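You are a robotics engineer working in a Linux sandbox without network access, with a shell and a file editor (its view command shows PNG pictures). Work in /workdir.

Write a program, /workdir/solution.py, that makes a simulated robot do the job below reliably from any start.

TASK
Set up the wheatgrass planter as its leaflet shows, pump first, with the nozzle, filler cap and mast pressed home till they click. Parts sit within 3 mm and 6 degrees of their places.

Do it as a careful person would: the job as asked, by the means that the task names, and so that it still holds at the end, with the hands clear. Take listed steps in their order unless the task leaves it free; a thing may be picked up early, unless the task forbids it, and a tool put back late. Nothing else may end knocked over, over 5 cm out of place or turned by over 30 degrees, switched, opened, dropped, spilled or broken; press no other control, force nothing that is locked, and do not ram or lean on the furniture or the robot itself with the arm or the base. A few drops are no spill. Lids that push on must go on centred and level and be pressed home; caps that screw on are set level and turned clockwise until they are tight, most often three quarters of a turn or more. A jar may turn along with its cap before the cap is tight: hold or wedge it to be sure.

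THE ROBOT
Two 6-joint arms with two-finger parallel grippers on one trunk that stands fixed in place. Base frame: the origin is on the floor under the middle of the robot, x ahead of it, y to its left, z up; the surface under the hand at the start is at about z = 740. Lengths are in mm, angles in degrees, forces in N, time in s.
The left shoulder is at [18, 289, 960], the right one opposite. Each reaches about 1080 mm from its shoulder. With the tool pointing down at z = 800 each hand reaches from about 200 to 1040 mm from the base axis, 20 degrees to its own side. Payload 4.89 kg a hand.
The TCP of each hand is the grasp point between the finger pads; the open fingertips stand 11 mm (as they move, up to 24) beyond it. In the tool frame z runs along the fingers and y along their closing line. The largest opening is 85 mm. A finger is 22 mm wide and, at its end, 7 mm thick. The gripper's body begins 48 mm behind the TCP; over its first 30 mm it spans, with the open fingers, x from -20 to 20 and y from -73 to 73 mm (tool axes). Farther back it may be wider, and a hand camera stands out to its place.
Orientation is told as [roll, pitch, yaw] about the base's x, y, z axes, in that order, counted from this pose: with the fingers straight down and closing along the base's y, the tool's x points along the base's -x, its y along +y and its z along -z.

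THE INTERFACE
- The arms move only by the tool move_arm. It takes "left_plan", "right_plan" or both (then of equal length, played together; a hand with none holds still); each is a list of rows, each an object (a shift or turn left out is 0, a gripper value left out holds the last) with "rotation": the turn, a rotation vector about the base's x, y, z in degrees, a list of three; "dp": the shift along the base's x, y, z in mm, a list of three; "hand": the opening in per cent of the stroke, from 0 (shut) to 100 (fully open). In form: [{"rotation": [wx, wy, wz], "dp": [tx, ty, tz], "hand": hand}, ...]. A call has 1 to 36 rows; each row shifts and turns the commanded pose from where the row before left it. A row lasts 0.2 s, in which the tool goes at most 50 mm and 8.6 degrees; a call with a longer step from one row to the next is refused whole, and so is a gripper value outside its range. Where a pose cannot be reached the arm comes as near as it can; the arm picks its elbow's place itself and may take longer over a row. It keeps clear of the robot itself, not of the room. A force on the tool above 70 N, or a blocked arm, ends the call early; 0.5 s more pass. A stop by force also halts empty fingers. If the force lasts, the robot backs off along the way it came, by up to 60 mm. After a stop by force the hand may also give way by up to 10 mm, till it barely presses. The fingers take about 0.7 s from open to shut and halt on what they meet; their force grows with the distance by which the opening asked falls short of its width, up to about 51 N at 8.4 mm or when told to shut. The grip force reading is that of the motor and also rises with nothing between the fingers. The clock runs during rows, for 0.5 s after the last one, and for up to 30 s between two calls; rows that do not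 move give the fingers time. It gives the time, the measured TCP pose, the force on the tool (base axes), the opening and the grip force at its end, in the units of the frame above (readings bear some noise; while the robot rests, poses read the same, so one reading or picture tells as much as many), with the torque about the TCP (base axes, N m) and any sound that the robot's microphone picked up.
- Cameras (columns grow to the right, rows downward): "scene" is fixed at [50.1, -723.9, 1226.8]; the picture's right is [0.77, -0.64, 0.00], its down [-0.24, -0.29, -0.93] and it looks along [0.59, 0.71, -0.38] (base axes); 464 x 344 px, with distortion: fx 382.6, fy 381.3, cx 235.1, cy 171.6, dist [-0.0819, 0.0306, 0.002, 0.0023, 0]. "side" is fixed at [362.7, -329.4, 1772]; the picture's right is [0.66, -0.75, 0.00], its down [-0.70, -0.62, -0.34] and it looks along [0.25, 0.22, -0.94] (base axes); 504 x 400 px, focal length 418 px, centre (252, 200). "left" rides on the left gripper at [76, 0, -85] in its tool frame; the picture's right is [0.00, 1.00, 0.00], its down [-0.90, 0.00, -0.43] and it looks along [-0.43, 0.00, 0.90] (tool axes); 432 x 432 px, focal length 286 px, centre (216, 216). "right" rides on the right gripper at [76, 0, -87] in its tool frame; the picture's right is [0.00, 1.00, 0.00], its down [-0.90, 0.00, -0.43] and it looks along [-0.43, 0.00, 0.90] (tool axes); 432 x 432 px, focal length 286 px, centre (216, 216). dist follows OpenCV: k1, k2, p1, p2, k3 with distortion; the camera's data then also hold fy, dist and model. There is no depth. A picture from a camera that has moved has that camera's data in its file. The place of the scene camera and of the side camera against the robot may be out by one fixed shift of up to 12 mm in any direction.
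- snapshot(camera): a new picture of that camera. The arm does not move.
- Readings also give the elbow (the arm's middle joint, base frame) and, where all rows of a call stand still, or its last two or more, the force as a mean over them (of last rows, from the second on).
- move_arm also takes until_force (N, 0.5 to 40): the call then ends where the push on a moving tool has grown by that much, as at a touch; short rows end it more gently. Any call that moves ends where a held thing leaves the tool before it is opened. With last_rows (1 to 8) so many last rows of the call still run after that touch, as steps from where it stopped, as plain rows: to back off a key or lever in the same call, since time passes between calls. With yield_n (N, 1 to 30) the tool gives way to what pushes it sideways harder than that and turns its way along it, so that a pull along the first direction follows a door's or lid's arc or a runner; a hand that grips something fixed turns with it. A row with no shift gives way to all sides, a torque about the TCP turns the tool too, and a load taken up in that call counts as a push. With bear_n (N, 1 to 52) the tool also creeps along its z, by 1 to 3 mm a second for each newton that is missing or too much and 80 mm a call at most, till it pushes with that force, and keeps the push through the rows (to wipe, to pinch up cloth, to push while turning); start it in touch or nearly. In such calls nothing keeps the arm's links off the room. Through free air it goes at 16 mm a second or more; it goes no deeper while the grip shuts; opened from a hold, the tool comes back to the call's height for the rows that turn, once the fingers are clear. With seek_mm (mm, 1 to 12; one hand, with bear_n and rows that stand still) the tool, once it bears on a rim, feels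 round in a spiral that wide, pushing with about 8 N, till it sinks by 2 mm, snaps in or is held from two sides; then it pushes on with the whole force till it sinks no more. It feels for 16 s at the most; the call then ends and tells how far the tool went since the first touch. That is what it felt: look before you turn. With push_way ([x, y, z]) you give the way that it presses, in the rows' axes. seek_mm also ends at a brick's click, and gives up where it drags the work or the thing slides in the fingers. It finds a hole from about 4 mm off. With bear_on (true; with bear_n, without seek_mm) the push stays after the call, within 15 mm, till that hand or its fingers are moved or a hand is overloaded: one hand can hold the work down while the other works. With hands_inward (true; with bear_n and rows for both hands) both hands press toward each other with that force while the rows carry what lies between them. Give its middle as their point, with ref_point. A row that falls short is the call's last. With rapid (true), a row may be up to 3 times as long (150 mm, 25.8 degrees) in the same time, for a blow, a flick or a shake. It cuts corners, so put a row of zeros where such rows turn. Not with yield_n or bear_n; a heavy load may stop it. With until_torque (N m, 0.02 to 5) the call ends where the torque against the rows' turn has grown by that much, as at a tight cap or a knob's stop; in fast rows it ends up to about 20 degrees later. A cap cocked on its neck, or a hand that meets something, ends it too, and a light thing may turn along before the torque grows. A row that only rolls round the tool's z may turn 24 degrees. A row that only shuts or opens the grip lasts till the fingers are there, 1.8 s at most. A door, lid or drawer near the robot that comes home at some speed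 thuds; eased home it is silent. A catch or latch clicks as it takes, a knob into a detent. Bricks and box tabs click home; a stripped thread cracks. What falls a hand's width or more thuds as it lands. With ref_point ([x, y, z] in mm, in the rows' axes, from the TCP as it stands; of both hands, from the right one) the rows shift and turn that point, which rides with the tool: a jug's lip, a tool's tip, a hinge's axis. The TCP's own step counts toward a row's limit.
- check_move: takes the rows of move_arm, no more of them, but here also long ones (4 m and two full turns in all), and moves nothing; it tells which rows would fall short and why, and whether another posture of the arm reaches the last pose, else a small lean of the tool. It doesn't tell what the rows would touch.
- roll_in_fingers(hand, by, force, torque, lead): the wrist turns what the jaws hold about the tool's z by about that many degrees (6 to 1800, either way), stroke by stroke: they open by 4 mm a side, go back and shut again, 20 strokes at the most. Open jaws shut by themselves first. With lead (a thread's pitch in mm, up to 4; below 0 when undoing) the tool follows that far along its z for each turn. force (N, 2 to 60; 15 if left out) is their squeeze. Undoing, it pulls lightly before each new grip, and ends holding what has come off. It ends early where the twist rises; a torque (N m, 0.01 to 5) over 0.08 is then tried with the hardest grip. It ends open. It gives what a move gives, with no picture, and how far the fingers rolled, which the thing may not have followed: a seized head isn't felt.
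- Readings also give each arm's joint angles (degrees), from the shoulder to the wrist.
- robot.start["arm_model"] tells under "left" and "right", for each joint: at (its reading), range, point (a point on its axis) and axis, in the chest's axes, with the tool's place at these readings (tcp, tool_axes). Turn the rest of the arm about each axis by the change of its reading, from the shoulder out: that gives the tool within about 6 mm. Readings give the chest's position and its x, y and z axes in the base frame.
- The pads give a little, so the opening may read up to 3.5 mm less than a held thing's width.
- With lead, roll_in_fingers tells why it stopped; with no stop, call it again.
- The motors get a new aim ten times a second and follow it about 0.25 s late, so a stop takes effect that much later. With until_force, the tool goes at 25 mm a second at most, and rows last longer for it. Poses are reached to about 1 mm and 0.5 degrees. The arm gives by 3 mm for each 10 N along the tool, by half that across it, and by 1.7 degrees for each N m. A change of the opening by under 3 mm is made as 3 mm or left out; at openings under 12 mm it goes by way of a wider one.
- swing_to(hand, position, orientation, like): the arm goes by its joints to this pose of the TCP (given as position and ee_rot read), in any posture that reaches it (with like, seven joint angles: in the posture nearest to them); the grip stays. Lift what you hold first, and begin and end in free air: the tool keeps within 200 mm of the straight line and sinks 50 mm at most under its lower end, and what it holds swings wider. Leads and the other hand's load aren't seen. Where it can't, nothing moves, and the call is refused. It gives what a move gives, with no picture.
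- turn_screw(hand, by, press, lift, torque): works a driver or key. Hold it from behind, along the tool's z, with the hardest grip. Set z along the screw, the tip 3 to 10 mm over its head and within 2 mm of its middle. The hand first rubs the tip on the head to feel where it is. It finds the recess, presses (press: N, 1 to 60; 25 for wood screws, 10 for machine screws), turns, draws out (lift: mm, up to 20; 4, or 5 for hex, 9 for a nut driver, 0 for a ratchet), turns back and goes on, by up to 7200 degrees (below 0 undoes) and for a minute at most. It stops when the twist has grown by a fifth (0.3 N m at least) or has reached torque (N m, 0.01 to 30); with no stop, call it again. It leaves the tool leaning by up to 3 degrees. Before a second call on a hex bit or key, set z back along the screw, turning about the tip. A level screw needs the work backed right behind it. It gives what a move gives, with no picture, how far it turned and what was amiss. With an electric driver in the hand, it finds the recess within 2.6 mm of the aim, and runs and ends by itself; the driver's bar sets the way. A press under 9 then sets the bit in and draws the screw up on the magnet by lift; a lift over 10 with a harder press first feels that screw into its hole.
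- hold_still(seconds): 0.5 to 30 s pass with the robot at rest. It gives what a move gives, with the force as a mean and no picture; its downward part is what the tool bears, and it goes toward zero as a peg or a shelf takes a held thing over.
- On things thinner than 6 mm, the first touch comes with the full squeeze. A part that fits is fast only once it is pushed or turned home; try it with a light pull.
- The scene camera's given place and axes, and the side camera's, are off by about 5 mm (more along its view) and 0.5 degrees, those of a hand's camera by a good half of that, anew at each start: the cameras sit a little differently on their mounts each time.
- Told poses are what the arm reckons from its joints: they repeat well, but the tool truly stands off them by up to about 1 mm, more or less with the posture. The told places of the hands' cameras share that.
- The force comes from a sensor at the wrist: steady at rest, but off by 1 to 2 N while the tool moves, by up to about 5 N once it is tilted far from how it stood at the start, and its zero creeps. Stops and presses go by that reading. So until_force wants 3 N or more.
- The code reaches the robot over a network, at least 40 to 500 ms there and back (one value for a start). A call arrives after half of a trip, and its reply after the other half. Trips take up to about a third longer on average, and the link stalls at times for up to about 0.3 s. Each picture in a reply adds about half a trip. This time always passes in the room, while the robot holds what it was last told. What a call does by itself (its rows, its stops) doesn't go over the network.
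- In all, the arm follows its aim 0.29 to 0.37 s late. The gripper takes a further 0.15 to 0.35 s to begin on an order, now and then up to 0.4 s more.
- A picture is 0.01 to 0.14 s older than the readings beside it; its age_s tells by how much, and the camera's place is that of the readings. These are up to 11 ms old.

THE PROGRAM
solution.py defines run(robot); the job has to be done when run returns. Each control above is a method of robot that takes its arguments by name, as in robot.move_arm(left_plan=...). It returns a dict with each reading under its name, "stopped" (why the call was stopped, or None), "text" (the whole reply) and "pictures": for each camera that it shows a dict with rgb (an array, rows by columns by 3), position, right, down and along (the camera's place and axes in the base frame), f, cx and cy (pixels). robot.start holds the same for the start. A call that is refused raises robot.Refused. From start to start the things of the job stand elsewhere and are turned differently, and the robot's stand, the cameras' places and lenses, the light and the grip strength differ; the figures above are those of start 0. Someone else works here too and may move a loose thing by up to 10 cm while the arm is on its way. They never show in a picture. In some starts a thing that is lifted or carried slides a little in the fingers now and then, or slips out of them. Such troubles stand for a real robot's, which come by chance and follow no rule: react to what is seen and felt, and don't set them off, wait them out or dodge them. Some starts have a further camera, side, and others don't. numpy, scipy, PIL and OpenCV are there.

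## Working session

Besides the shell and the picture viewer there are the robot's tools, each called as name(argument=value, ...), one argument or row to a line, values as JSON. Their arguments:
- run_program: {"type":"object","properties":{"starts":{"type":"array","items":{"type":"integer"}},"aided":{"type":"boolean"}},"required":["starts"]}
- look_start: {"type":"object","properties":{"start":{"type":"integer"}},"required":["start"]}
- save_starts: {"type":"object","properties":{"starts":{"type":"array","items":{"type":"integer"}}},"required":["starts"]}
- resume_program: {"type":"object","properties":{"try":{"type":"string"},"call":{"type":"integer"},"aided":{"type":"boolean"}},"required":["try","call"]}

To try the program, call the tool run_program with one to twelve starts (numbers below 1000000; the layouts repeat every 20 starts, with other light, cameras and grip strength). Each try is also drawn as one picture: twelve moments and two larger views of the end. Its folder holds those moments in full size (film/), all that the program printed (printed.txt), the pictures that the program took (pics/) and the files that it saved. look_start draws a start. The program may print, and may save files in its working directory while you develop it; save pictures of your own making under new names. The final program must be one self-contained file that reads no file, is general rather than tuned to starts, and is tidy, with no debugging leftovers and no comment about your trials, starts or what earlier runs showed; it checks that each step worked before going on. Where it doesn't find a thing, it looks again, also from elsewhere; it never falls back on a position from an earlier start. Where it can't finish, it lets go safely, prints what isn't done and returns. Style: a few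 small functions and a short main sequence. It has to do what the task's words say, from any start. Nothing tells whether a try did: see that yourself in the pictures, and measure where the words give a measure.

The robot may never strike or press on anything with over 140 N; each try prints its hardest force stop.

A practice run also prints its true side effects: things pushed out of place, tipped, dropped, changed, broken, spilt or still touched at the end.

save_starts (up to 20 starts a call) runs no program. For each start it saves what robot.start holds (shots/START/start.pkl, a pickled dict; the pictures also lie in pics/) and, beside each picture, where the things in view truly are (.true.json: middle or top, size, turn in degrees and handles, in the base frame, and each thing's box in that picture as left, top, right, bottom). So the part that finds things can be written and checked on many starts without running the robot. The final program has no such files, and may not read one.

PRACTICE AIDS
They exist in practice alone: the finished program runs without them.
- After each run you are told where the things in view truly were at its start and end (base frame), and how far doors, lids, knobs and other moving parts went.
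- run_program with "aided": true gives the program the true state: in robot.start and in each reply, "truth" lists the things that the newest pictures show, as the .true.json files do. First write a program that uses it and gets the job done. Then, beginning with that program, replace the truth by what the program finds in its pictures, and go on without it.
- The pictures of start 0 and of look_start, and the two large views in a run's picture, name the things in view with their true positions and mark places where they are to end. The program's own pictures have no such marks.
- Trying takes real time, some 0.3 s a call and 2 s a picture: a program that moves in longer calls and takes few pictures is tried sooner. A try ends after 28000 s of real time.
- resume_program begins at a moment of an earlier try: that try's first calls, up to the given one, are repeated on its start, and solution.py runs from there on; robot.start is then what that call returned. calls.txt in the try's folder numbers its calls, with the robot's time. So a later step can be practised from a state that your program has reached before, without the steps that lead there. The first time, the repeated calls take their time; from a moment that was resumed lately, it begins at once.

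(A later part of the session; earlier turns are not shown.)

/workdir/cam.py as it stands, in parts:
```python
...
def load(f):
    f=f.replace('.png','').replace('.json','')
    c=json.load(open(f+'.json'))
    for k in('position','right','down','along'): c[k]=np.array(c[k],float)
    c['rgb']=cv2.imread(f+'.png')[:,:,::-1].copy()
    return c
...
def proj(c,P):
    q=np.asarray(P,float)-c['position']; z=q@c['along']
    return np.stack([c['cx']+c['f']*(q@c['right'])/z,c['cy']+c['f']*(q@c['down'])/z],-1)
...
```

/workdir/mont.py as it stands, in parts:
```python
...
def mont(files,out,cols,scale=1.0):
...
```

```bash
cd /workdir && cat proto.py && cat solution.py | tail -60 && ls runs runs/008_start20 runs/008_start20/pics && cat mont.py m2.py
```

```text
def tip(w): return 11+np.sqrt(57**2-(w/2-6)**2)-43.8
def brief(b,h,tag):
    L=b.last
    extra={k:v for k,v in L.items() if not k.startswith(('left_','right_','chest','left j','right j')) and k not in('text','pictures','truth','time','stopped')}
    print('  ',tag,L[h+'_position'],L[h+'_ee_rot'],'F',L[h+'_ft_force'],'T',L[h+'_ft_torque'],'w',L[h+'_grip_width'],L[h+'_finger_force'],L['stopped'],extra,'t',L['time'])
def mv(b,h,tag,rows,**kw):
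    b.last=b.r.move_arm(**{h+'_plan':rows},**kw); brief(b,h,tag)
def grip(b,h,w): mv(b,h,'grip %.0f'%w,[dict(hand=max(w,0)/.85)])
def exact(b,h,p,rpy):
    for i in range(3):
        b.go(h,p,rpy)
        if np.linalg.norm((np.array(b.last[h+'_position'])-p)[:2])<.3: break
def pick(b,h,x,y,ztip,yaw,w,sq,up=900):
    z=740+ztip+tip(w)
    b.go(h,[x,y,up],(0,0,yaw),hand=(w+16)/.85)
    exact(b,h,[x,y,z],(0,0,yaw))
    grip(b,h,w-sq)
    b.go(h,[x,y,max(up,z+60)],(0,0,yaw)); mv(b,h,'held',[{}]*3)
    b.r.snapshot(camera=h)
    return z-740
def put(b,h,x,y,zbot,off,yaw,w,drop,press=0,up=920):
    b.go(h,[x,y,up],(0,0,yaw))
    exact(b,h,[x,y,zbot+off],(0,0,yaw))
    b.r.snapshot(camera=h)
    n=int(drop/4)+1
    mv(b,h,'touch',[dict(dp=[0,0,-drop/n])]*n,until_force=5)
    print('   bottom at',b.last[h+'_position'][2]-off)
    if press:
        mv(b,h,'seek',[{}]*10,bear_n=press,seek_mm=4)
        print('   bottom at',b.last[h+'_position'][2]-off); print(b.last['text'][-600:])
    grip(b,h,w+7)
    b.go(h,[x,y,up],(0,0,yaw))
    r=b.r.snapshot(camera=h)
    print('   TRUTH',[(t['name'],t['centre'],t['yaw'],t['tilt'],t['foot_top_z']) for t in r['truth'] if np.hypot(t['centre'][0]-x,t['centre'][1]-y)<45])
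def run(robot):
    b=Bot(robot); X,Y=624.9,.5
    b.go('left',[450,420,1020],(0,0,0))
    print(robot.check_move(right_plan=[dict(dp=[500,0,-200],rotation=[0,0,0])]))
    print(robot.check_move(right_plan=[dict(dp=[100,0,-100],rotation=[0,0,0])]))
    h='right'
    o=pick(b,h,916,-299,12,-63,36,6); put(b,h,X-24,Y,760,o,0,36,25)
    o=pick(b,h,823,-221,7,-30,21.5,9); put(b,h,X-24,Y,788,o,0,21.5,25,45)
    o=pick(b,h,753,2.7,12,90.5,10,10); put(b,h,X-32,Y,816,o,90,10,22)
    for (x,y),ty in zip(((445,-251),(537,-279)),(-96,-32)):
        o=pick(b,h,x,y,35,0,34.7,3); put(b,h,X+14,Y+ty,815,o,0,34.7,45)
    for (x,y),ty in zip(((453,-172),(634,-190)),(-96,-32)):
        o=pick(b,h,x,y,38,90,25,2); put(b,h,X+14,Y+ty,828,o,0,25,55)
    o=pick(b,h,677,-279,41,0,22.4,3); put(b,h,X-32,Y-64,815,o,0,22.4,50,10)
    o=pick(b,h,812.5,-378.8,11,90,29,9); put(b,h,X-32,Y+64,815,o,0,29,20,45)
    b.go(h,[450,-420,1020],(0,0,0))
    h='left'
    for (x,y),ty in zip(((462,145),(565,199)),(-96,-32)):
        o=pick(b,h,x,y,10,0,41.5,3); put(b,h,X+14,Y+ty,840,o,0,41.5,35,8)
    b.go(h,[600,188,1000],(0,0,0))
    o=pick(b,h,713,188.5,105,6.5,24,9,up=1000); put(b,h,X+69,Y,812,o,0,24,80,45,up=1000)
    o=pick(b,h,794.3,264.6,5,-90,29,9,up=1000); put(b,h,X+69,Y,930,o,0,29,60,10,up=1000)
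    b.go(h,[450,300,1020],(0,0,0))
import numpy as np
from scipy.spatial.transform import Rotation as Rot
R0=np.diag([-1.,1,-1])
def rot(rpy):
    return Rot.from_euler('xyz', rpy, degrees=True)

class Bot:
    def __init__(s, robot):
        s.r = robot; s.last = robot.start
    def go(s, h, p, rpy=(0,0,0), hand=None, **kw):
        p0 = np.array(s.last[h+'_position']); r0 = rot(s.last[h+'_ee_rot'])
        d = np.array(p)-p0; w = (rot(rpy)*r0.inv()).as_rotvec(degrees=True)
        n = int(max(np.linalg.norm(d)/40, np.linalg.norm(w)/8))+1
        rows = [dict(dp=list(d/n), rotation=list(w/n)) for _ in range(n)]
        if hand is not None: rows[0]['hand'] = hand
        s.last = s.r.move_arm(**{h+'_plan': rows}, **kw)
        print(h, np.round(p,1), rpy, '->', s.last[h+'_position'], s.last[h+'_ee_rot'], s.last['stopped'], s.last['time'])
        return s.last
    def aim(s,h,target,dist,pitch,yaw=0,roll=0,lift=0,up=0):
        R=rot((roll,pitch,yaw)).as_matrix()@R0
        along=R@np.array([-.43,0,.9]); down=R@np.array([-.9,0,-.43])
        cam=np.array(target)-along*dist+down*dist*up
        p=cam-R@np.array([76,0,-86])
        if lift:
            p0=np.array(s.last[h+'_position']); 
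            s.go(h,[p0[0],p0[1],max(lift,p0[2])],s.last[h+'_ee_rot'])
            s.go(h,[p[0],p[1],max(lift,p[2])],(roll,pitch,yaw))
        s.go(h,p,(roll,pitch,yaw))
        return s.r.snapshot(camera=h)
import json
def run(robot):
    b=Bot(robot); T=list(robot.start['truth'])
    meta=[]
    def snap(h,tag):
        r=robot.snapshot(camera=h)
        meta.append(dict(h=h,tag=tag,p=b.last[h+'_position'],r=b.last[h+'_ee_rot'],w=b.last[h+'_grip_width'],truth=r['truth']))
    deck=[t for t in T if 'deck' in t['name']][0]['centre']
    for h,s in(('left',1),('right',-1)):
        b.go(h,[430,430*s,1040],(0,0,0))
    for h,s in(('left',1),('right',-1)):
        y=50+230*s
        for x,p in((420,0),(600,0),(800,-8)):
            b.go(h,[x,y,1030],(0,p,0)); snap(h,'survey')
        b.go(h,[600,50+40*s,1030],(0,0,0)); snap(h,'survey')
        for rpy,dist in(((0,0,0),300),((0,-28,0),330),((0,0,80),300),((0,0,-80),300),((22*s,0,0),330)):
            R=rot(rpy).as_matrix()@R0
            cam=np.array([deck[0],deck[1],748])-R@np.array([-.43+.09,0,.9+.043])*dist
            p=cam-R@np.array([76,0,-86])
            b.go(h,p,rpy); snap(h,'calib')
        b.go(h,[430,430*s,1040],(0,0,0))
    json.dump(meta,open('meta.json','w'))
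runs:
002_start0
003_start0
004_start0
005_start0
006_start0
007_start0
008_start20
008_start21
008_start22
008_start23

runs/008_start20:
calls.txt
film
film.png
meta.json
pics
printed.txt
solution.py

runs/008_start20/pics:
000_left.json
000_left.png
000_right.json
000_right.png
000_scene.json
000_scene.png
000_side.json
000_side.png
005_left.json
005_left.png
007_left.json
007_left.png
009_left.json
009_left.png
012_left.json
012_left.png
014_left.json
014_left.png
016_left.json
016_left.png
019_left.json
019_left.png
022_left.json
022_left.png
024_left.json
024_left.png
028_right.json
028_right.png
030_right.json
030_right.png
033_right.json
033_right.png
035_right.json
035_right.png
037_right.json
037_right.png
040_right.json
040_right.png
042_right.json
042_right.png
045_right.json
045_right.png
047_right.json
047_right.png
import sys,cv2,numpy as np
def mont(files,out,cols,scale=1.0):
    ims=[cv2.imread(f) if isinstance(f,str) else f for f in files]
    ims=[cv2.resize(i,None,fx=scale,fy=scale,interpolation=cv2.INTER_CUBIC if scale>1 else cv2.INTER_AREA) for i in ims]
    h=max(i.shape[0] for i in ims); w=max(i.shape[1] for i in ims)
    rows=(len(ims)+cols-1)//cols
    M=np.zeros((rows*h,cols*w,3),np.uint8)
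    for k,i in enumerate(ims):
        M[k//cols*h:k//cols*h+i.shape[0],k%cols*w:k%cols*w+i.shape[1]]=i
    cv2.imwrite(out,M)
if __name__=='__main__':
    mont(sys.argv[4:],sys.argv[1],int(sys.argv[2]),float(sys.argv[3]))
from fitdev import *
from mont import mont
P='runs/003_start0/pics/'
h=np.load('hL.npy')
def crop(n,box,s):
    im=cv2.imread(P+n+'.png')[box[1]:box[3],box[0]:box[2]]
    im=cv2.resize(im,None,fx=s,fy=s,interpolation=cv2.INTER_CUBIC)
    for u in range((box[0]+9)//10*10,box[2],10):
        cv2.line(im,((u-box[0])*s,0),((u-box[0])*s,6),(0,0,255)); 
        if u%20==0: cv2.putText(im,str(u),((u-box[0])*s-12,18),0,.4,(0,0,255))
    for v in range((box[1]+9)//10*10,box[3],10):
        cv2.line(im,(0,(v-box[1])*s),(6,(v-box[1])*s),(0,0,255))
        if v%20==0: cv2.putText(im,str(v),(8,(v-box[1])*s+4),0,.4,(0,0,255))
    return im
if __name__=='__main__':
  mont([crop('007_left',(160,50,280,200),5),crop('007_left',(160,250,280,400),5),crop('005_left',(330,90,410,190),7),crop('022_left',(160,150,280,270),5),crop('012_left',(160,280,280,400),5),crop('031_left',(160,30,280,150),5)],'v/a.png',3)
```

```bash
cd /workdir && P=runs/008_start20/pics && python3 mont.py v/a.png 3 1 $P/005_left.png $P/007_left.png $P/009_left.png $P/028_right.png $P/030_right.png $P/033_right.png $P/012_left.png $P/014_left.png $P/035_right.png; P=runs/008_start21/pics; ls $P | grep png | tr '\n' ' '; python3 - <<'E'
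import json
m=json.load(open('runs/008_start20/meta.json'))
for t in m[3]['truth']: print(t)
print(open('runs/008_start20/pics/012_left.json').read())
E
```

```text
000_left.png 000_right.png 000_scene.png 000_side.png 005_left.png 007_left.png 009_left.png 012_left.png 014_left.png 016_left.png 019_left.png 022_left.png 024_left.png 028_right.png 030_right.png 033_right.png 035_right.png 037_right.png 040_right.png 042_right.png 045_right.png 047_right.png {'name': 'black water pump', 'centre': [916.0, -299.0, 759.0], 'size': [36.0, 26.0, 38.0], 'yaw': 27.0, 'tilt': 0, 'foot_top_z': [740.0, 778.0]}
{'name': 'teal planter deck', 'centre': [785.0, 3.0, 755.0], 'size': [270.0, 102.0, 30.0], 'yaw': -89.0, 'tilt': 0, 'foot_top_z': [740.0, 770.0]}
{'name': 'black net pot', 'centre': [468.0, 34.0, 761.0], 'size': [46.0, 46.0, 43.0], 'yaw': 0.0, 'tilt': 0, 'foot_top_z': [740.0, 783.0]}
{'name': 'brown seed pod', 'centre': [779.0, -173.0, 764.0], 'size': [26.0, 26.0, 49.0], 'yaw': -129.0, 'tilt': 0, 'foot_top_z': [740.0, 789.0]}
{'name': 'clear dome', 'centre': [474.0, -30.0, 757.0], 'size': [42.0, 42.0, 34.0], 'yaw': -103.0, 'tilt': 0, 'foot_top_z': [740.0, 774.0]}
{'name': 'black net pot', 'centre': [445.0, -251.0, 761.0], 'size': [46.0, 46.0, 43.0], 'yaw': 84.0, 'tilt': 0, 'foot_top_z': [740.0, 783.0]}
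{'name': 'brown seed pod', 'centre': [453.0, -172.0, 764.0], 'size': [26.0, 26.0, 49.0], 'yaw': 107.0, 'tilt': 0, 'foot_top_z': [740.0, 789.0]}
{'name': 'clear dome', 'centre': [611.0, 273.0, 757.0], 'size': [42.0, 42.0, 34.0], 'yaw': -12.0, 'tilt': 0, 'foot_top_z': [740.0, 774.0]}
{'name': 'black net pot', 'centre': [537.0, -279.0, 761.0], 'size': [46.0, 46.0, 43.0], 'yaw': -142.0, 'tilt': 0, 'foot_top_z': [740.0, 783.0]}
{'name': 'brown seed pod', 'centre': [634.0, -190.0, 764.0], 'size': [26.0, 26.0, 49.0], 'yaw': 69.0, 'tilt': 0, 'foot_top_z': [740.0, 789.0]}
{'name': 'clear dome', 'centre': [462.0, 145.0, 757.0], 'size': [42.0, 42.0, 34.0], 'yaw': 100.0, 'tilt': 0, 'foot_top_z': [740.0, 774.0]}
{'name': 'black net pot', 'centre': [736.0, -244.0, 761.0], 'size': [46.0, 46.0, 43.0], 'yaw': 17.0, 'tilt': 0, 'foot_top_z': [740.0, 783.0]}
{'name': 'brown seed pod', 'centre': [740.0, -310.0, 764.0], 'size': [26.0, 26.0, 49.0], 'yaw': -84.0, 'tilt': 0, 'foot_top_z': [740.0, 789.0]}
{'name': 'clear dome', 'centre': [565.0, 199.0, 757.0], 'size': [42.0, 42.0, 34.0], 'yaw': -98.0, 'tilt': 0, 'foot_top_z': [740.0, 774.0]}
{'name': 'red level float', 'centre': [677.0, -279.0, 767.0], 'size': [23.0, 23.0, 54.0], 'yaw': -80.0, 'tilt': 0, 'foot_top_z': [740.0, 794.0]}
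{'name': 'white lamp hood', 'centre': [794.0, 298.0, 750.0], 'size': [220.0, 87.0, 21.0], 'yaw': -180.0, 'tilt': 0, 'foot_top_z': [740.0, 761.0]}
{"position": [523.1, 90.4, 1115.4], "right": [-0.0059, 1.0, -0.0019], "down": [0.8989, 0.0062, 0.4381], "along": [0.4381, 0.0008, -0.8989], "f": 286.0, "cx": 216.0, "cy": 216.0, "age_s": 0.026}
```

View /workdir/v/a.png

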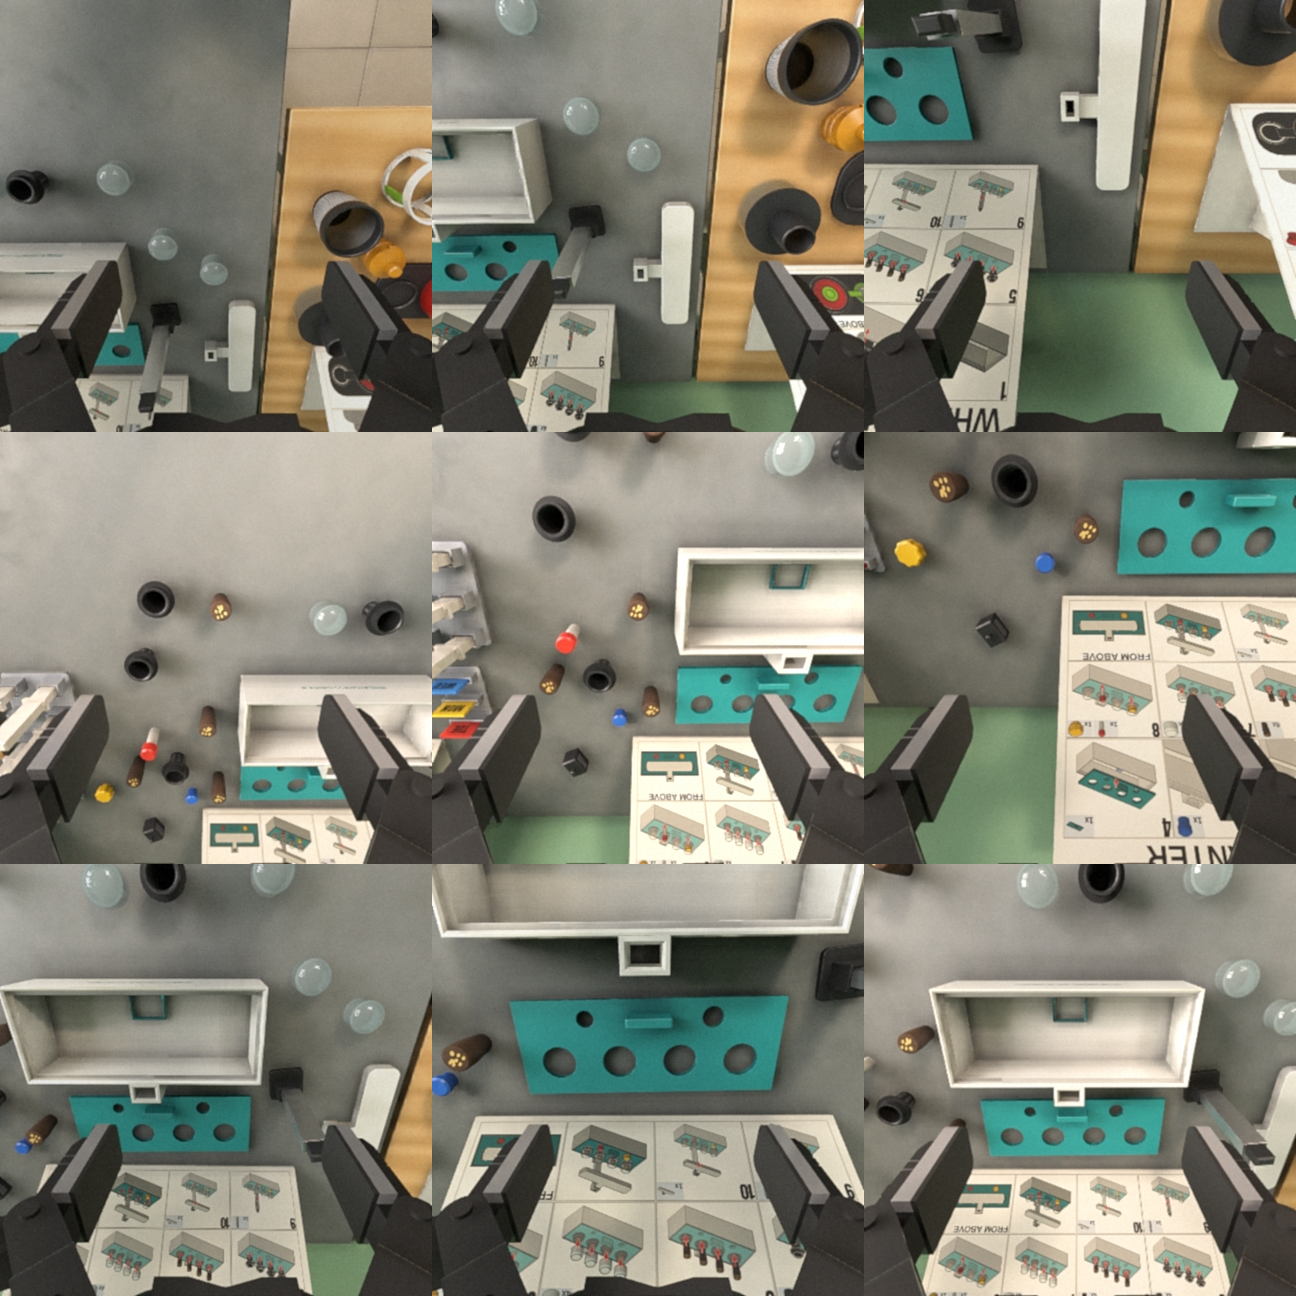

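```bash
cd /workdir && python3 mont.py v/a.png 5 0.62 $(for i in $(seq 0 19); do ls shots/$i/pics/*right.png; done); python3 mont.py v/b.png 5 0.62 $(for i in $(seq 0 19); do ls shots/$i/pics/*left.png; done)
```

```text
(no output)
```

View /workdir/v/a.png

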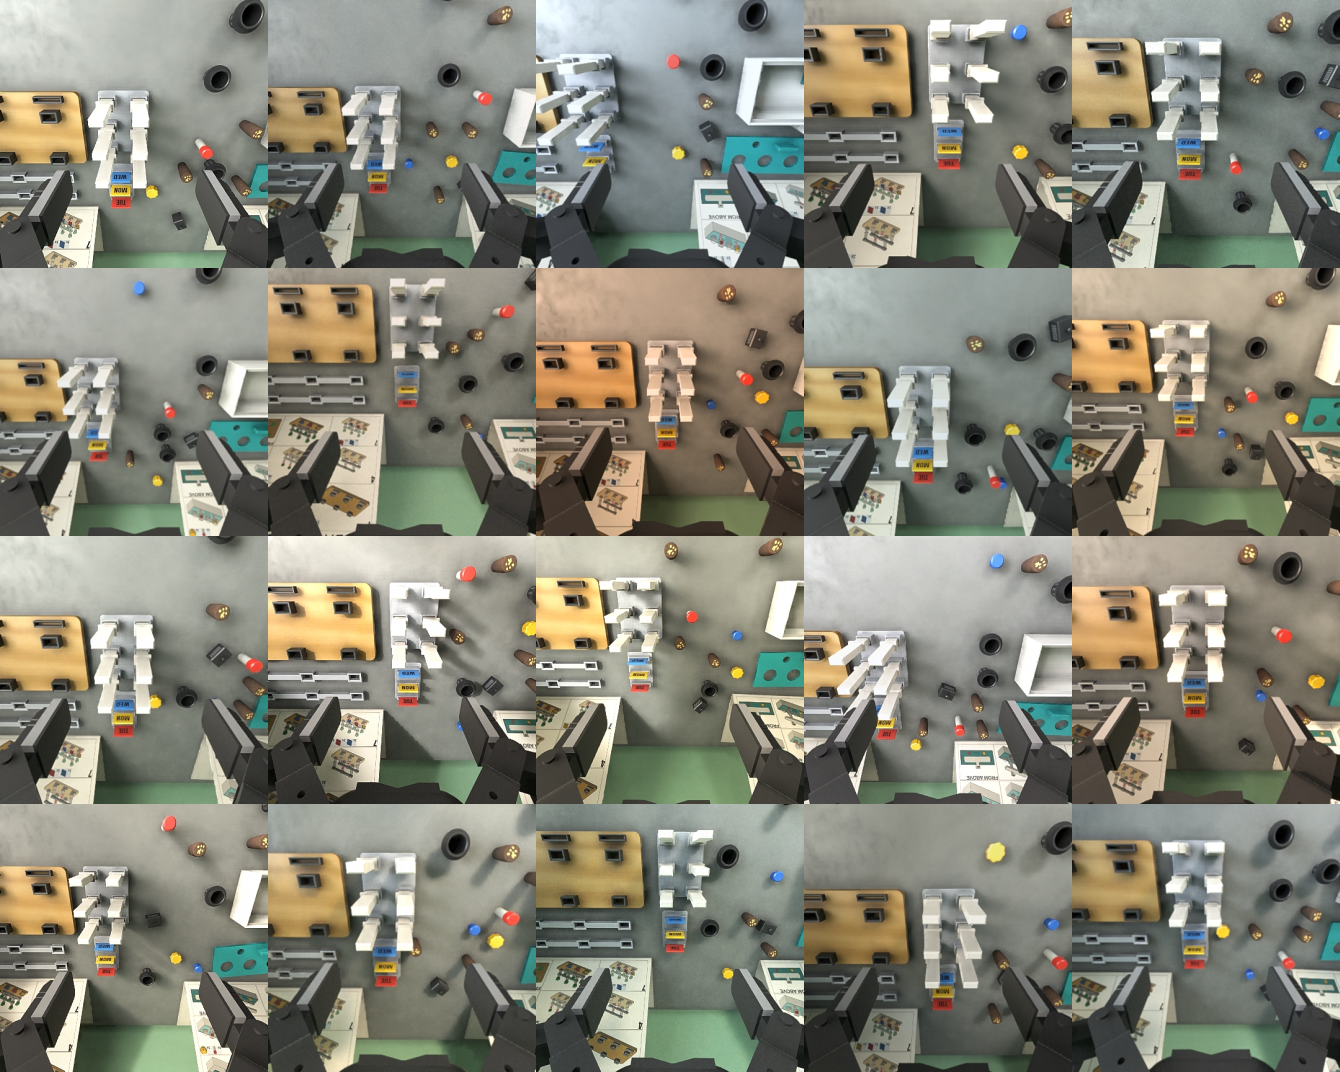

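View /workdir/v/b.png

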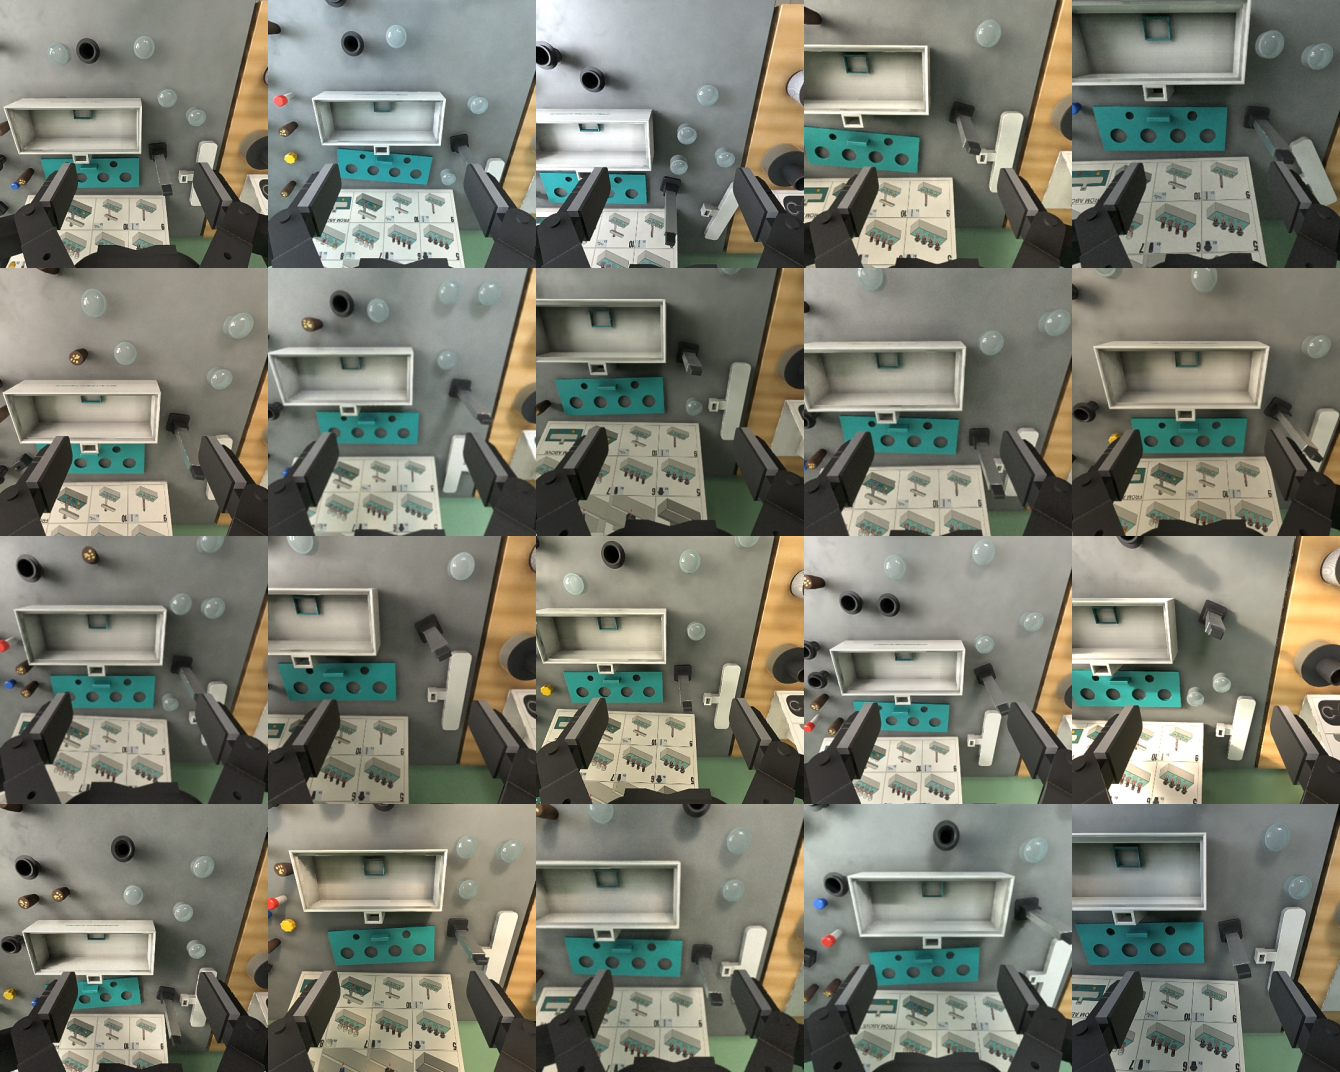

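```bash
cd /workdir && cat > c1.py <<'E'
import glob,json,numpy as np,cv2
from cam import *
def wb(rgb):
    im=rgb.astype(np.float32)+1
    px=cv2.blur(im,(5,5))[::4,::4].reshape(-1,3); px=px[(px.min(1)>50)&(px.max(1)<240)]
    ch=np.log(px/px[:,1:2]); m=np.zeros(3)
    for w in(.3,.15,.08,.05):
        k=np.abs(ch-m).max(1)<w; m=np.median(ch[k],0)
    return m,np.median(px[k,1]),k.mean()
for s in (20,21,22,23):
    print(s)
    for h in('left','right'):
        print('  ',h,' '.join('(%.2f %.2f %d)'%(m[0],m[2],l) for m,l,k in (wb(load(f)['rgb']) for f in sorted(glob.glob(f'runs/008_start{s}/pics/*_{h}.png')))))
zs=set()
for s in range(20):
    for f in glob.glob(f'shots/{s}/pics/*.true.json'):
        t=json.load(open(f)); t=t if isinstance(t,list) else t.get('things',t)
        for o in t:
            if 'pot' in o['name']: zs.add((s,o['foot_top_z'][0]))
print(sorted(zs))
E
python3 c1.py; P=runs/003_start0/pics; ls $P | grep png | tr '\n' ' '; ls runs/004_start0/pics | grep png | tr '\n' ' ';  ls runs/005_start0/pics | grep png | tr '\n' ' '
```

```text
20
   left (0.01 -0.07 140) (-0.01 -0.07 114) (0.01 -0.07 137) (0.02 -0.10 133) (0.01 -0.08 134) (0.02 -0.09 152) (0.02 -0.09 167) (0.02 -0.09 140) (0.02 -0.09 141) (0.02 -0.09 144)
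   right (0.03 -0.07 168) (0.04 -0.07 171) (0.04 -0.08 150) (0.04 -0.11 114) (0.04 -0.08 148) (0.06 -0.10 132) (0.06 -0.11 183) (0.05 -0.10 127) (0.04 -0.10 138) (0.04 -0.11 137)
21
   left (-0.06 -0.04 143) (-0.08 -0.05 136) (-0.07 -0.04 133) (-0.04 -0.07 154) (-0.06 -0.04 141) (-0.04 -0.06 142) (-0.04 -0.07 174) (-0.04 -0.07 136) (-0.05 -0.07 148) (-0.04 -0.06 134)
   right (-0.11 -0.03 126) (-0.11 -0.01 156) (-0.10 -0.02 141) (-0.12 -0.03 111) (-0.10 -0.02 150) (-0.08 -0.03 151) (-0.08 -0.04 190) (-0.08 -0.04 148) (-0.10 -0.04 139) (-0.11 -0.03 133)
22
   left (-0.01 -0.10 142) (-0.02 -0.09 130) (-0.01 -0.10 138) (0.00 -0.11 131) (-0.01 -0.10 146) (0.01 -0.11 157) (0.01 -0.11 179) (0.01 -0.11 150) (0.00 -0.11 165) (0.01 -0.11 156)
   right (0.01 -0.09 143) (0.01 -0.08 164) (0.01 -0.09 144) (0.01 -0.12 125) (0.01 -0.10 136) (0.02 -0.11 130) (0.03 -0.11 187) (0.02 -0.11 134) (0.02 -0.11 145) (0.02 -0.11 138)
23
   left (0.00 -0.09 134) (-0.01 -0.06 131) (0.00 -0.08 136) (0.00 -0.11 109) (0.00 -0.08 114) (0.00 -0.10 104) (0.03 -0.11 147) (-0.00 -0.11 102) (-0.00 -0.12 106) (0.01 -0.10 122)
   right (0.08 -0.12 135) (0.08 -0.12 145) (0.08 -0.12 109) (0.10 -0.18 92) (0.07 -0.12 111) (0.11 -0.18 133) (0.12 -0.19 151) (0.10 -0.18 127) (0.09 -0.18 115) (0.10 -0.18 115)
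[(0, 740.0), (1, 740.0), (2, 740.0), (3, 740.0), (4, 740.0), (5, 740.0), (6, 740.0), (7, 740.0), (8, 740.0), (9, 740.0), (10, 740.0), (11, 740.0), (12, 740.0), (13, 740.0), (14, 740.0), (15, 740.0), (16, 740.0), (17, 740.0), (18, 740.0), (19, 740.0)]
000_left.png 000_right.png 000_scene.png 000_side.png 005_left.png 007_left.png 009_left.png 012_left.png 017_left.png 022_left.png 024_left.png 029_left.png 031_left.png 036_left.png 041_left.png 043_left.png 048_left.png 053_left.png 058_left.png 063_left.png 068_left.png 070_left.png 076_right.png 079_right.png 083_right.png 086_right.png 091_right.png 093_right.png 098_right.png 100_right.png 105_right.png 107_right.png 112_right.png 114_right.png 000_left.png 000_right.png 000_scene.png 000_side.png 004_left.png 007_right.png 011_right.png 013_left.png 016_left.png 019_left.png 028_right.png 032_right.png 035_left.png 037_left.png 047_right.png 050_right.png 053_left.png 055_left.png 064_right.png 068_right.png 071_left.png 073_left.png 082_right.png 086_right.png 088_left.png 090_left.png 099_right.png 102_right.png 105_left.png 107_left.png 117_right.png 120_right.png 124_left.png 125_left.png 127_left.png 000_left.png 000_right.png 000_scene.png 000_side.png 013_right.png 019_right.png 024_right.png 034_right.png 040_right.png 046_right.png 056_right.png 062_right.png 067_right.png 077_right.png 083_right.png 088_right.png 097_right.png 103_right.png 108_right.png 117_right.png 121_right.png 125_right.png 134_right.png 140_right.png 145_right.png 153_right.png 158_right.png 164_right.png 173_right.png 178_right.png 184_right.png 194_left.png 200_left.png 205_left.png 213_left.png 218_left.png 224_left.png 234_left.png 238_left.png 244_left.png 251_left.png 255_left.png 261_left.png 
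```

```bash
cd /workdir && python3 mont.py v/a.png 6 0.55 $(ls runs/005_start0/pics/*.png | grep -v 000_ | head -36)
```

```text
(no output)
```

View /workdir/v/a.png

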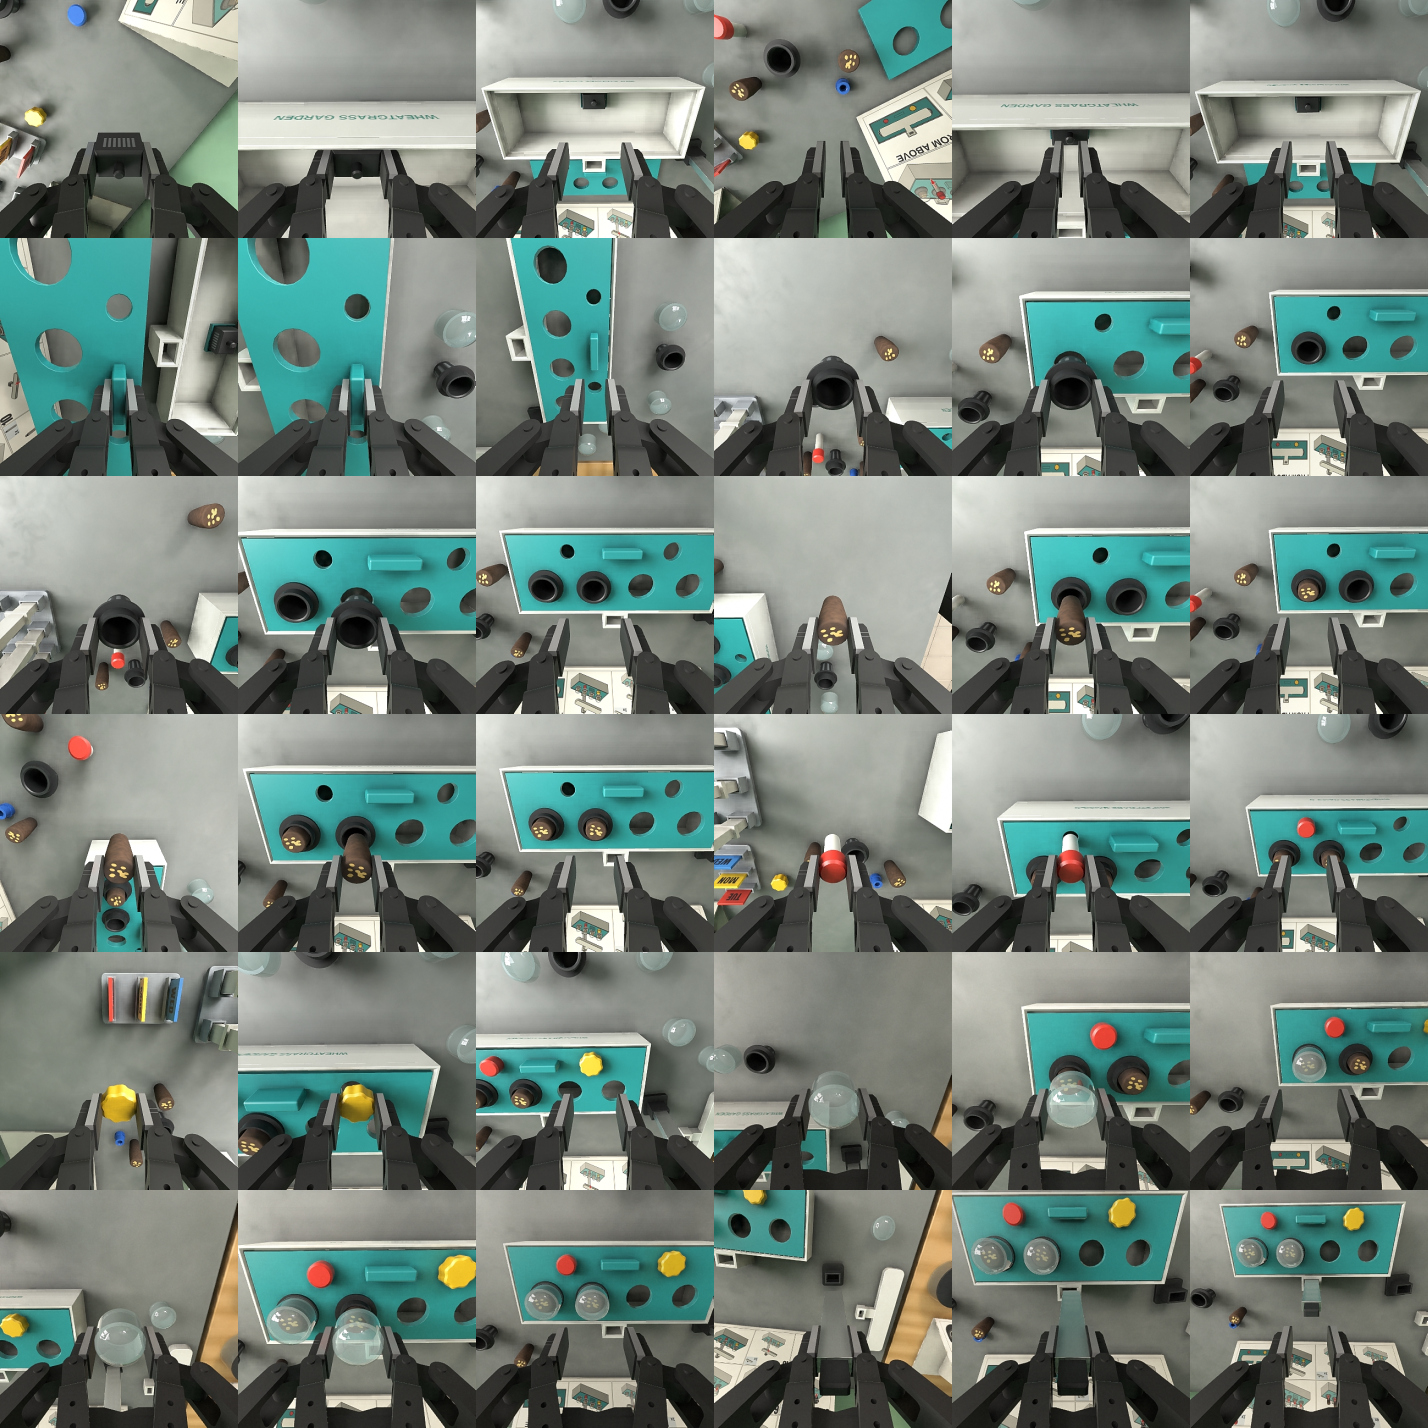

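```bash
cd /workdir && python3 - <<'E'
import cv2,numpy as np
from mont import mont
P='runs/005_start0/pics/'
def c(f,b,s,g=.55):
    im=cv2.imread(f)[b[1]:b[3],b[0]:b[2]]
    return cv2.resize((255*(im/255.)**g).astype(np.uint8),None,fx=s,fy=s,interpolation=cv2.INTER_CUBIC)
mont([c(P+'013_right.png',(160,220,272,340),4),c(P+'056_right.png',(320,120,432,240),4),c(P+'024_right.png',(160,130,272,250),4),
 c('runs/008_start20/pics/033_right.png',(100,170,156,230),8),c('runs/008_start20/pics/030_right.png',(115,300,171,360),8),c('runs/008_start20/pics/028_right.png',(125,370,181,430),8)],'v/a.png',3)
E
```

```text
(no output)
```

View /workdir/v/a.png

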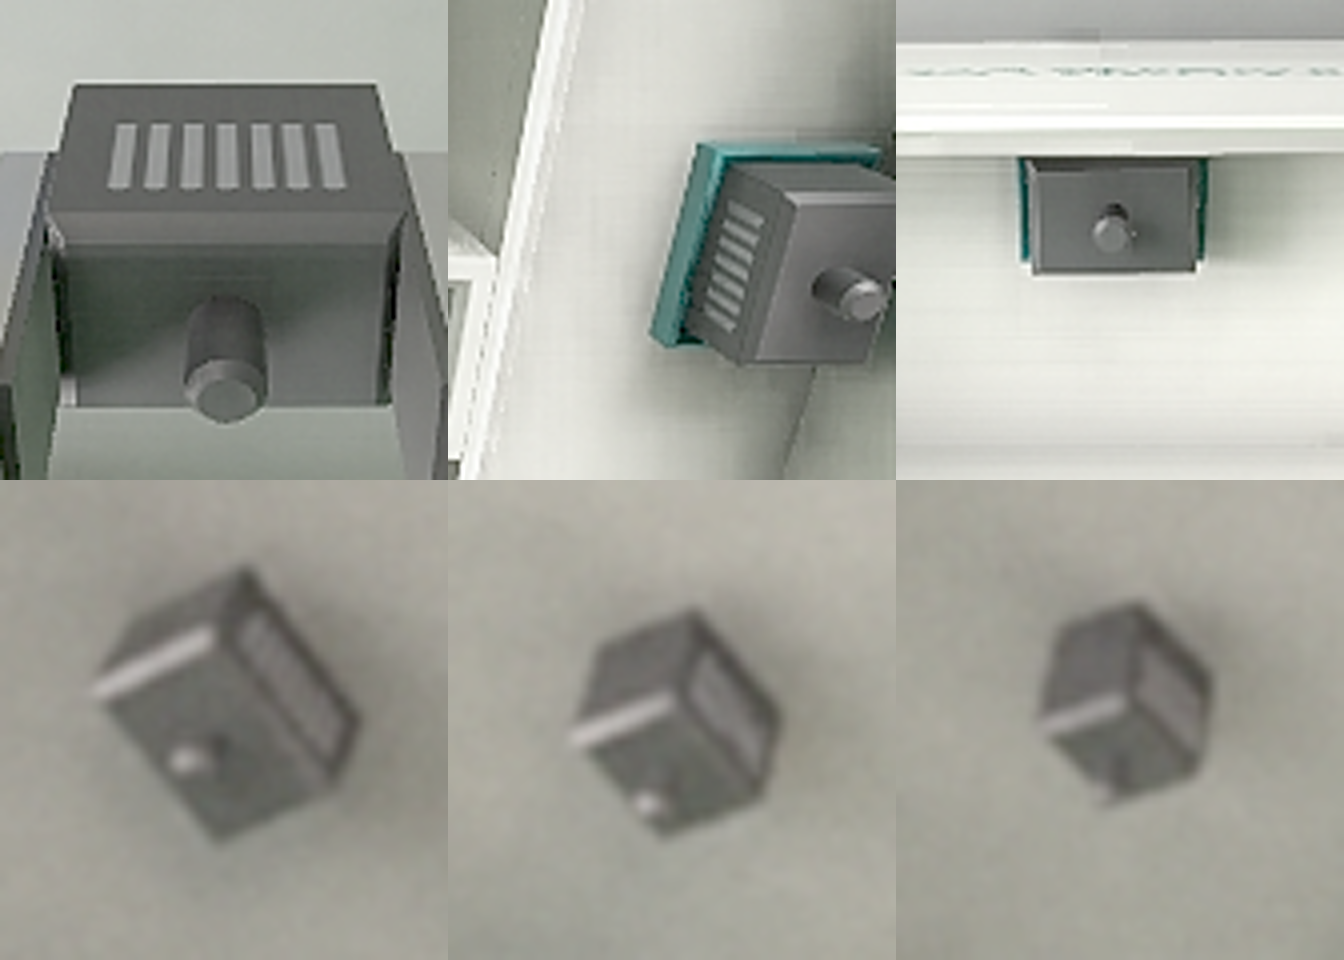

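```bash
cd /workdir && cat > c2.py <<'E'
import glob,json,numpy as np,cv2
from cam import *
from c1 import wb
from collections import defaultdict
D=defaultdict(list)
H={'pot':(40,15),'pod':(40,8),'dome':(28,8),'float':(50,5),'pump':(26,8),'hood':(16,0),'deck':(8,0)}
for s in range(20):
  for h in('left','right'):
    f=f'shots/{s}/pics/000_{h}'; c=load(f); m,l,_=wb(c['rgb']); im=cv2.blur(c['rgb'].astype(np.float32),(3,3))/np.exp(m)/l
    T=json.load(open(f+'.true.json')); T=T if isinstance(T,list) else T['things']
    for o in T:
      for k,(z,r) in H.items():
        if k in o['name'].split()[-1]:
          P=np.array([o['centre'][0],o['centre'][1],740+z]); u,v=proj(c,P)
          if 10<u<420 and 10<v<255: D[k].append(im[int(v),int(u)])
    # saturated blobs
    lum=im.mean(2); a=(im[...,0]-im[...,1])/lum; b=((im[...,0]+im[...,1])/2-im[...,2])/lum
    if h=='right':
      for k,msk in(('blue',(b<-.4)&(a>-.7)&(im[...,2]>1.15*im[...,1])),('yellow',(b>.5)&(a<.35)&(lum>.6))):
        n,L,st,ce=cv2.connectedComponentsWithStats(msk.astype(np.uint8))
        for i in range(1,n):
          if 60<st[i,4]<900 and .7<st[i,2]/st[i,3]<1.3 and ce[i,0]>230: D[k].append(np.median(im[L==i],0))
for k,v in D.items():
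    v=np.array(v); lum=v.mean(1); a=(v[:,0]-v[:,1])/lum; b=((v[:,0]+v[:,1])/2-v[:,2])/lum
    q=lambda x:np.percentile(x,[0,10,50,90,100]).round(2)
    print(k,len(v),'lum',q(lum),'a',q(a),'b',q(b))
E
sed -i 's/^for s in (20,21,22,23):/if __name__!="__main__": raise_=0\nfor s in (() if __name__!="__main__" else (20,21,22,23)):/; s/^print(sorted(zs))//' c1.py; python3 c2.py
```

```text
pot 41 lum [0.01 0.01 0.05 0.14 0.19] a [-0.8  -0.18 -0.03  0.14  0.48] b [-0.51 -0.17 -0.02  0.2   0.53]
dome 48 lum [0.84 0.98 1.06 1.17 1.45] a [-0.1  -0.07 -0.06 -0.05 -0.04] b [-0.1  -0.07 -0.05 -0.04 -0.01]
pod 43 lum [0.56 0.64 0.87 1.43 1.68] a [0.04 0.14 0.22 0.28 0.29] b [0.21 0.26 0.36 0.47 0.53]
float 15 lum [0.79 0.81 0.95 1.06 1.1 ] a [0.93 0.95 1.25 1.43 1.46] b [0.51 0.53 0.71 0.82 0.85]
yellow 17 lum [0.87 1.02 1.17 1.42 1.46] a [0.05 0.13 0.22 0.28 0.3 ] b [0.55 0.78 0.94 0.99 1.01]
pump 7 lum [0.31 0.32 0.37 0.42 0.44] a [-0.03 -0.03 -0.01  0.01  0.02] b [-0.07 -0.06 -0.04 -0.01  0.  ]
deck 10 lum [0.52 0.6  0.73 0.84 0.88] a [-0.87 -0.85 -0.81 -0.78 -0.77] b [-0.47 -0.47 -0.44 -0.41 -0.41]
hood 4 lum [1.38 1.42 1.54 1.61 1.62] a [-0.01 -0.    0.01  0.01  0.01] b [0.01 0.01 0.01 0.02 0.02]
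blue 11 lum [0.6  0.88 0.97 1.17 1.36] a [-0.41 -0.4  -0.36 -0.34 -0.33] b [-0.92 -0.9  -0.82 -0.75 -0.66]/workdir/c2.py:17: RuntimeWarning: invalid value encountered in divide
  lum=im.mean(2); a=(im[...,0]-im[...,1])/lum; b=((im[...,0]+im[...,1])/2-im[...,2])/lum
```

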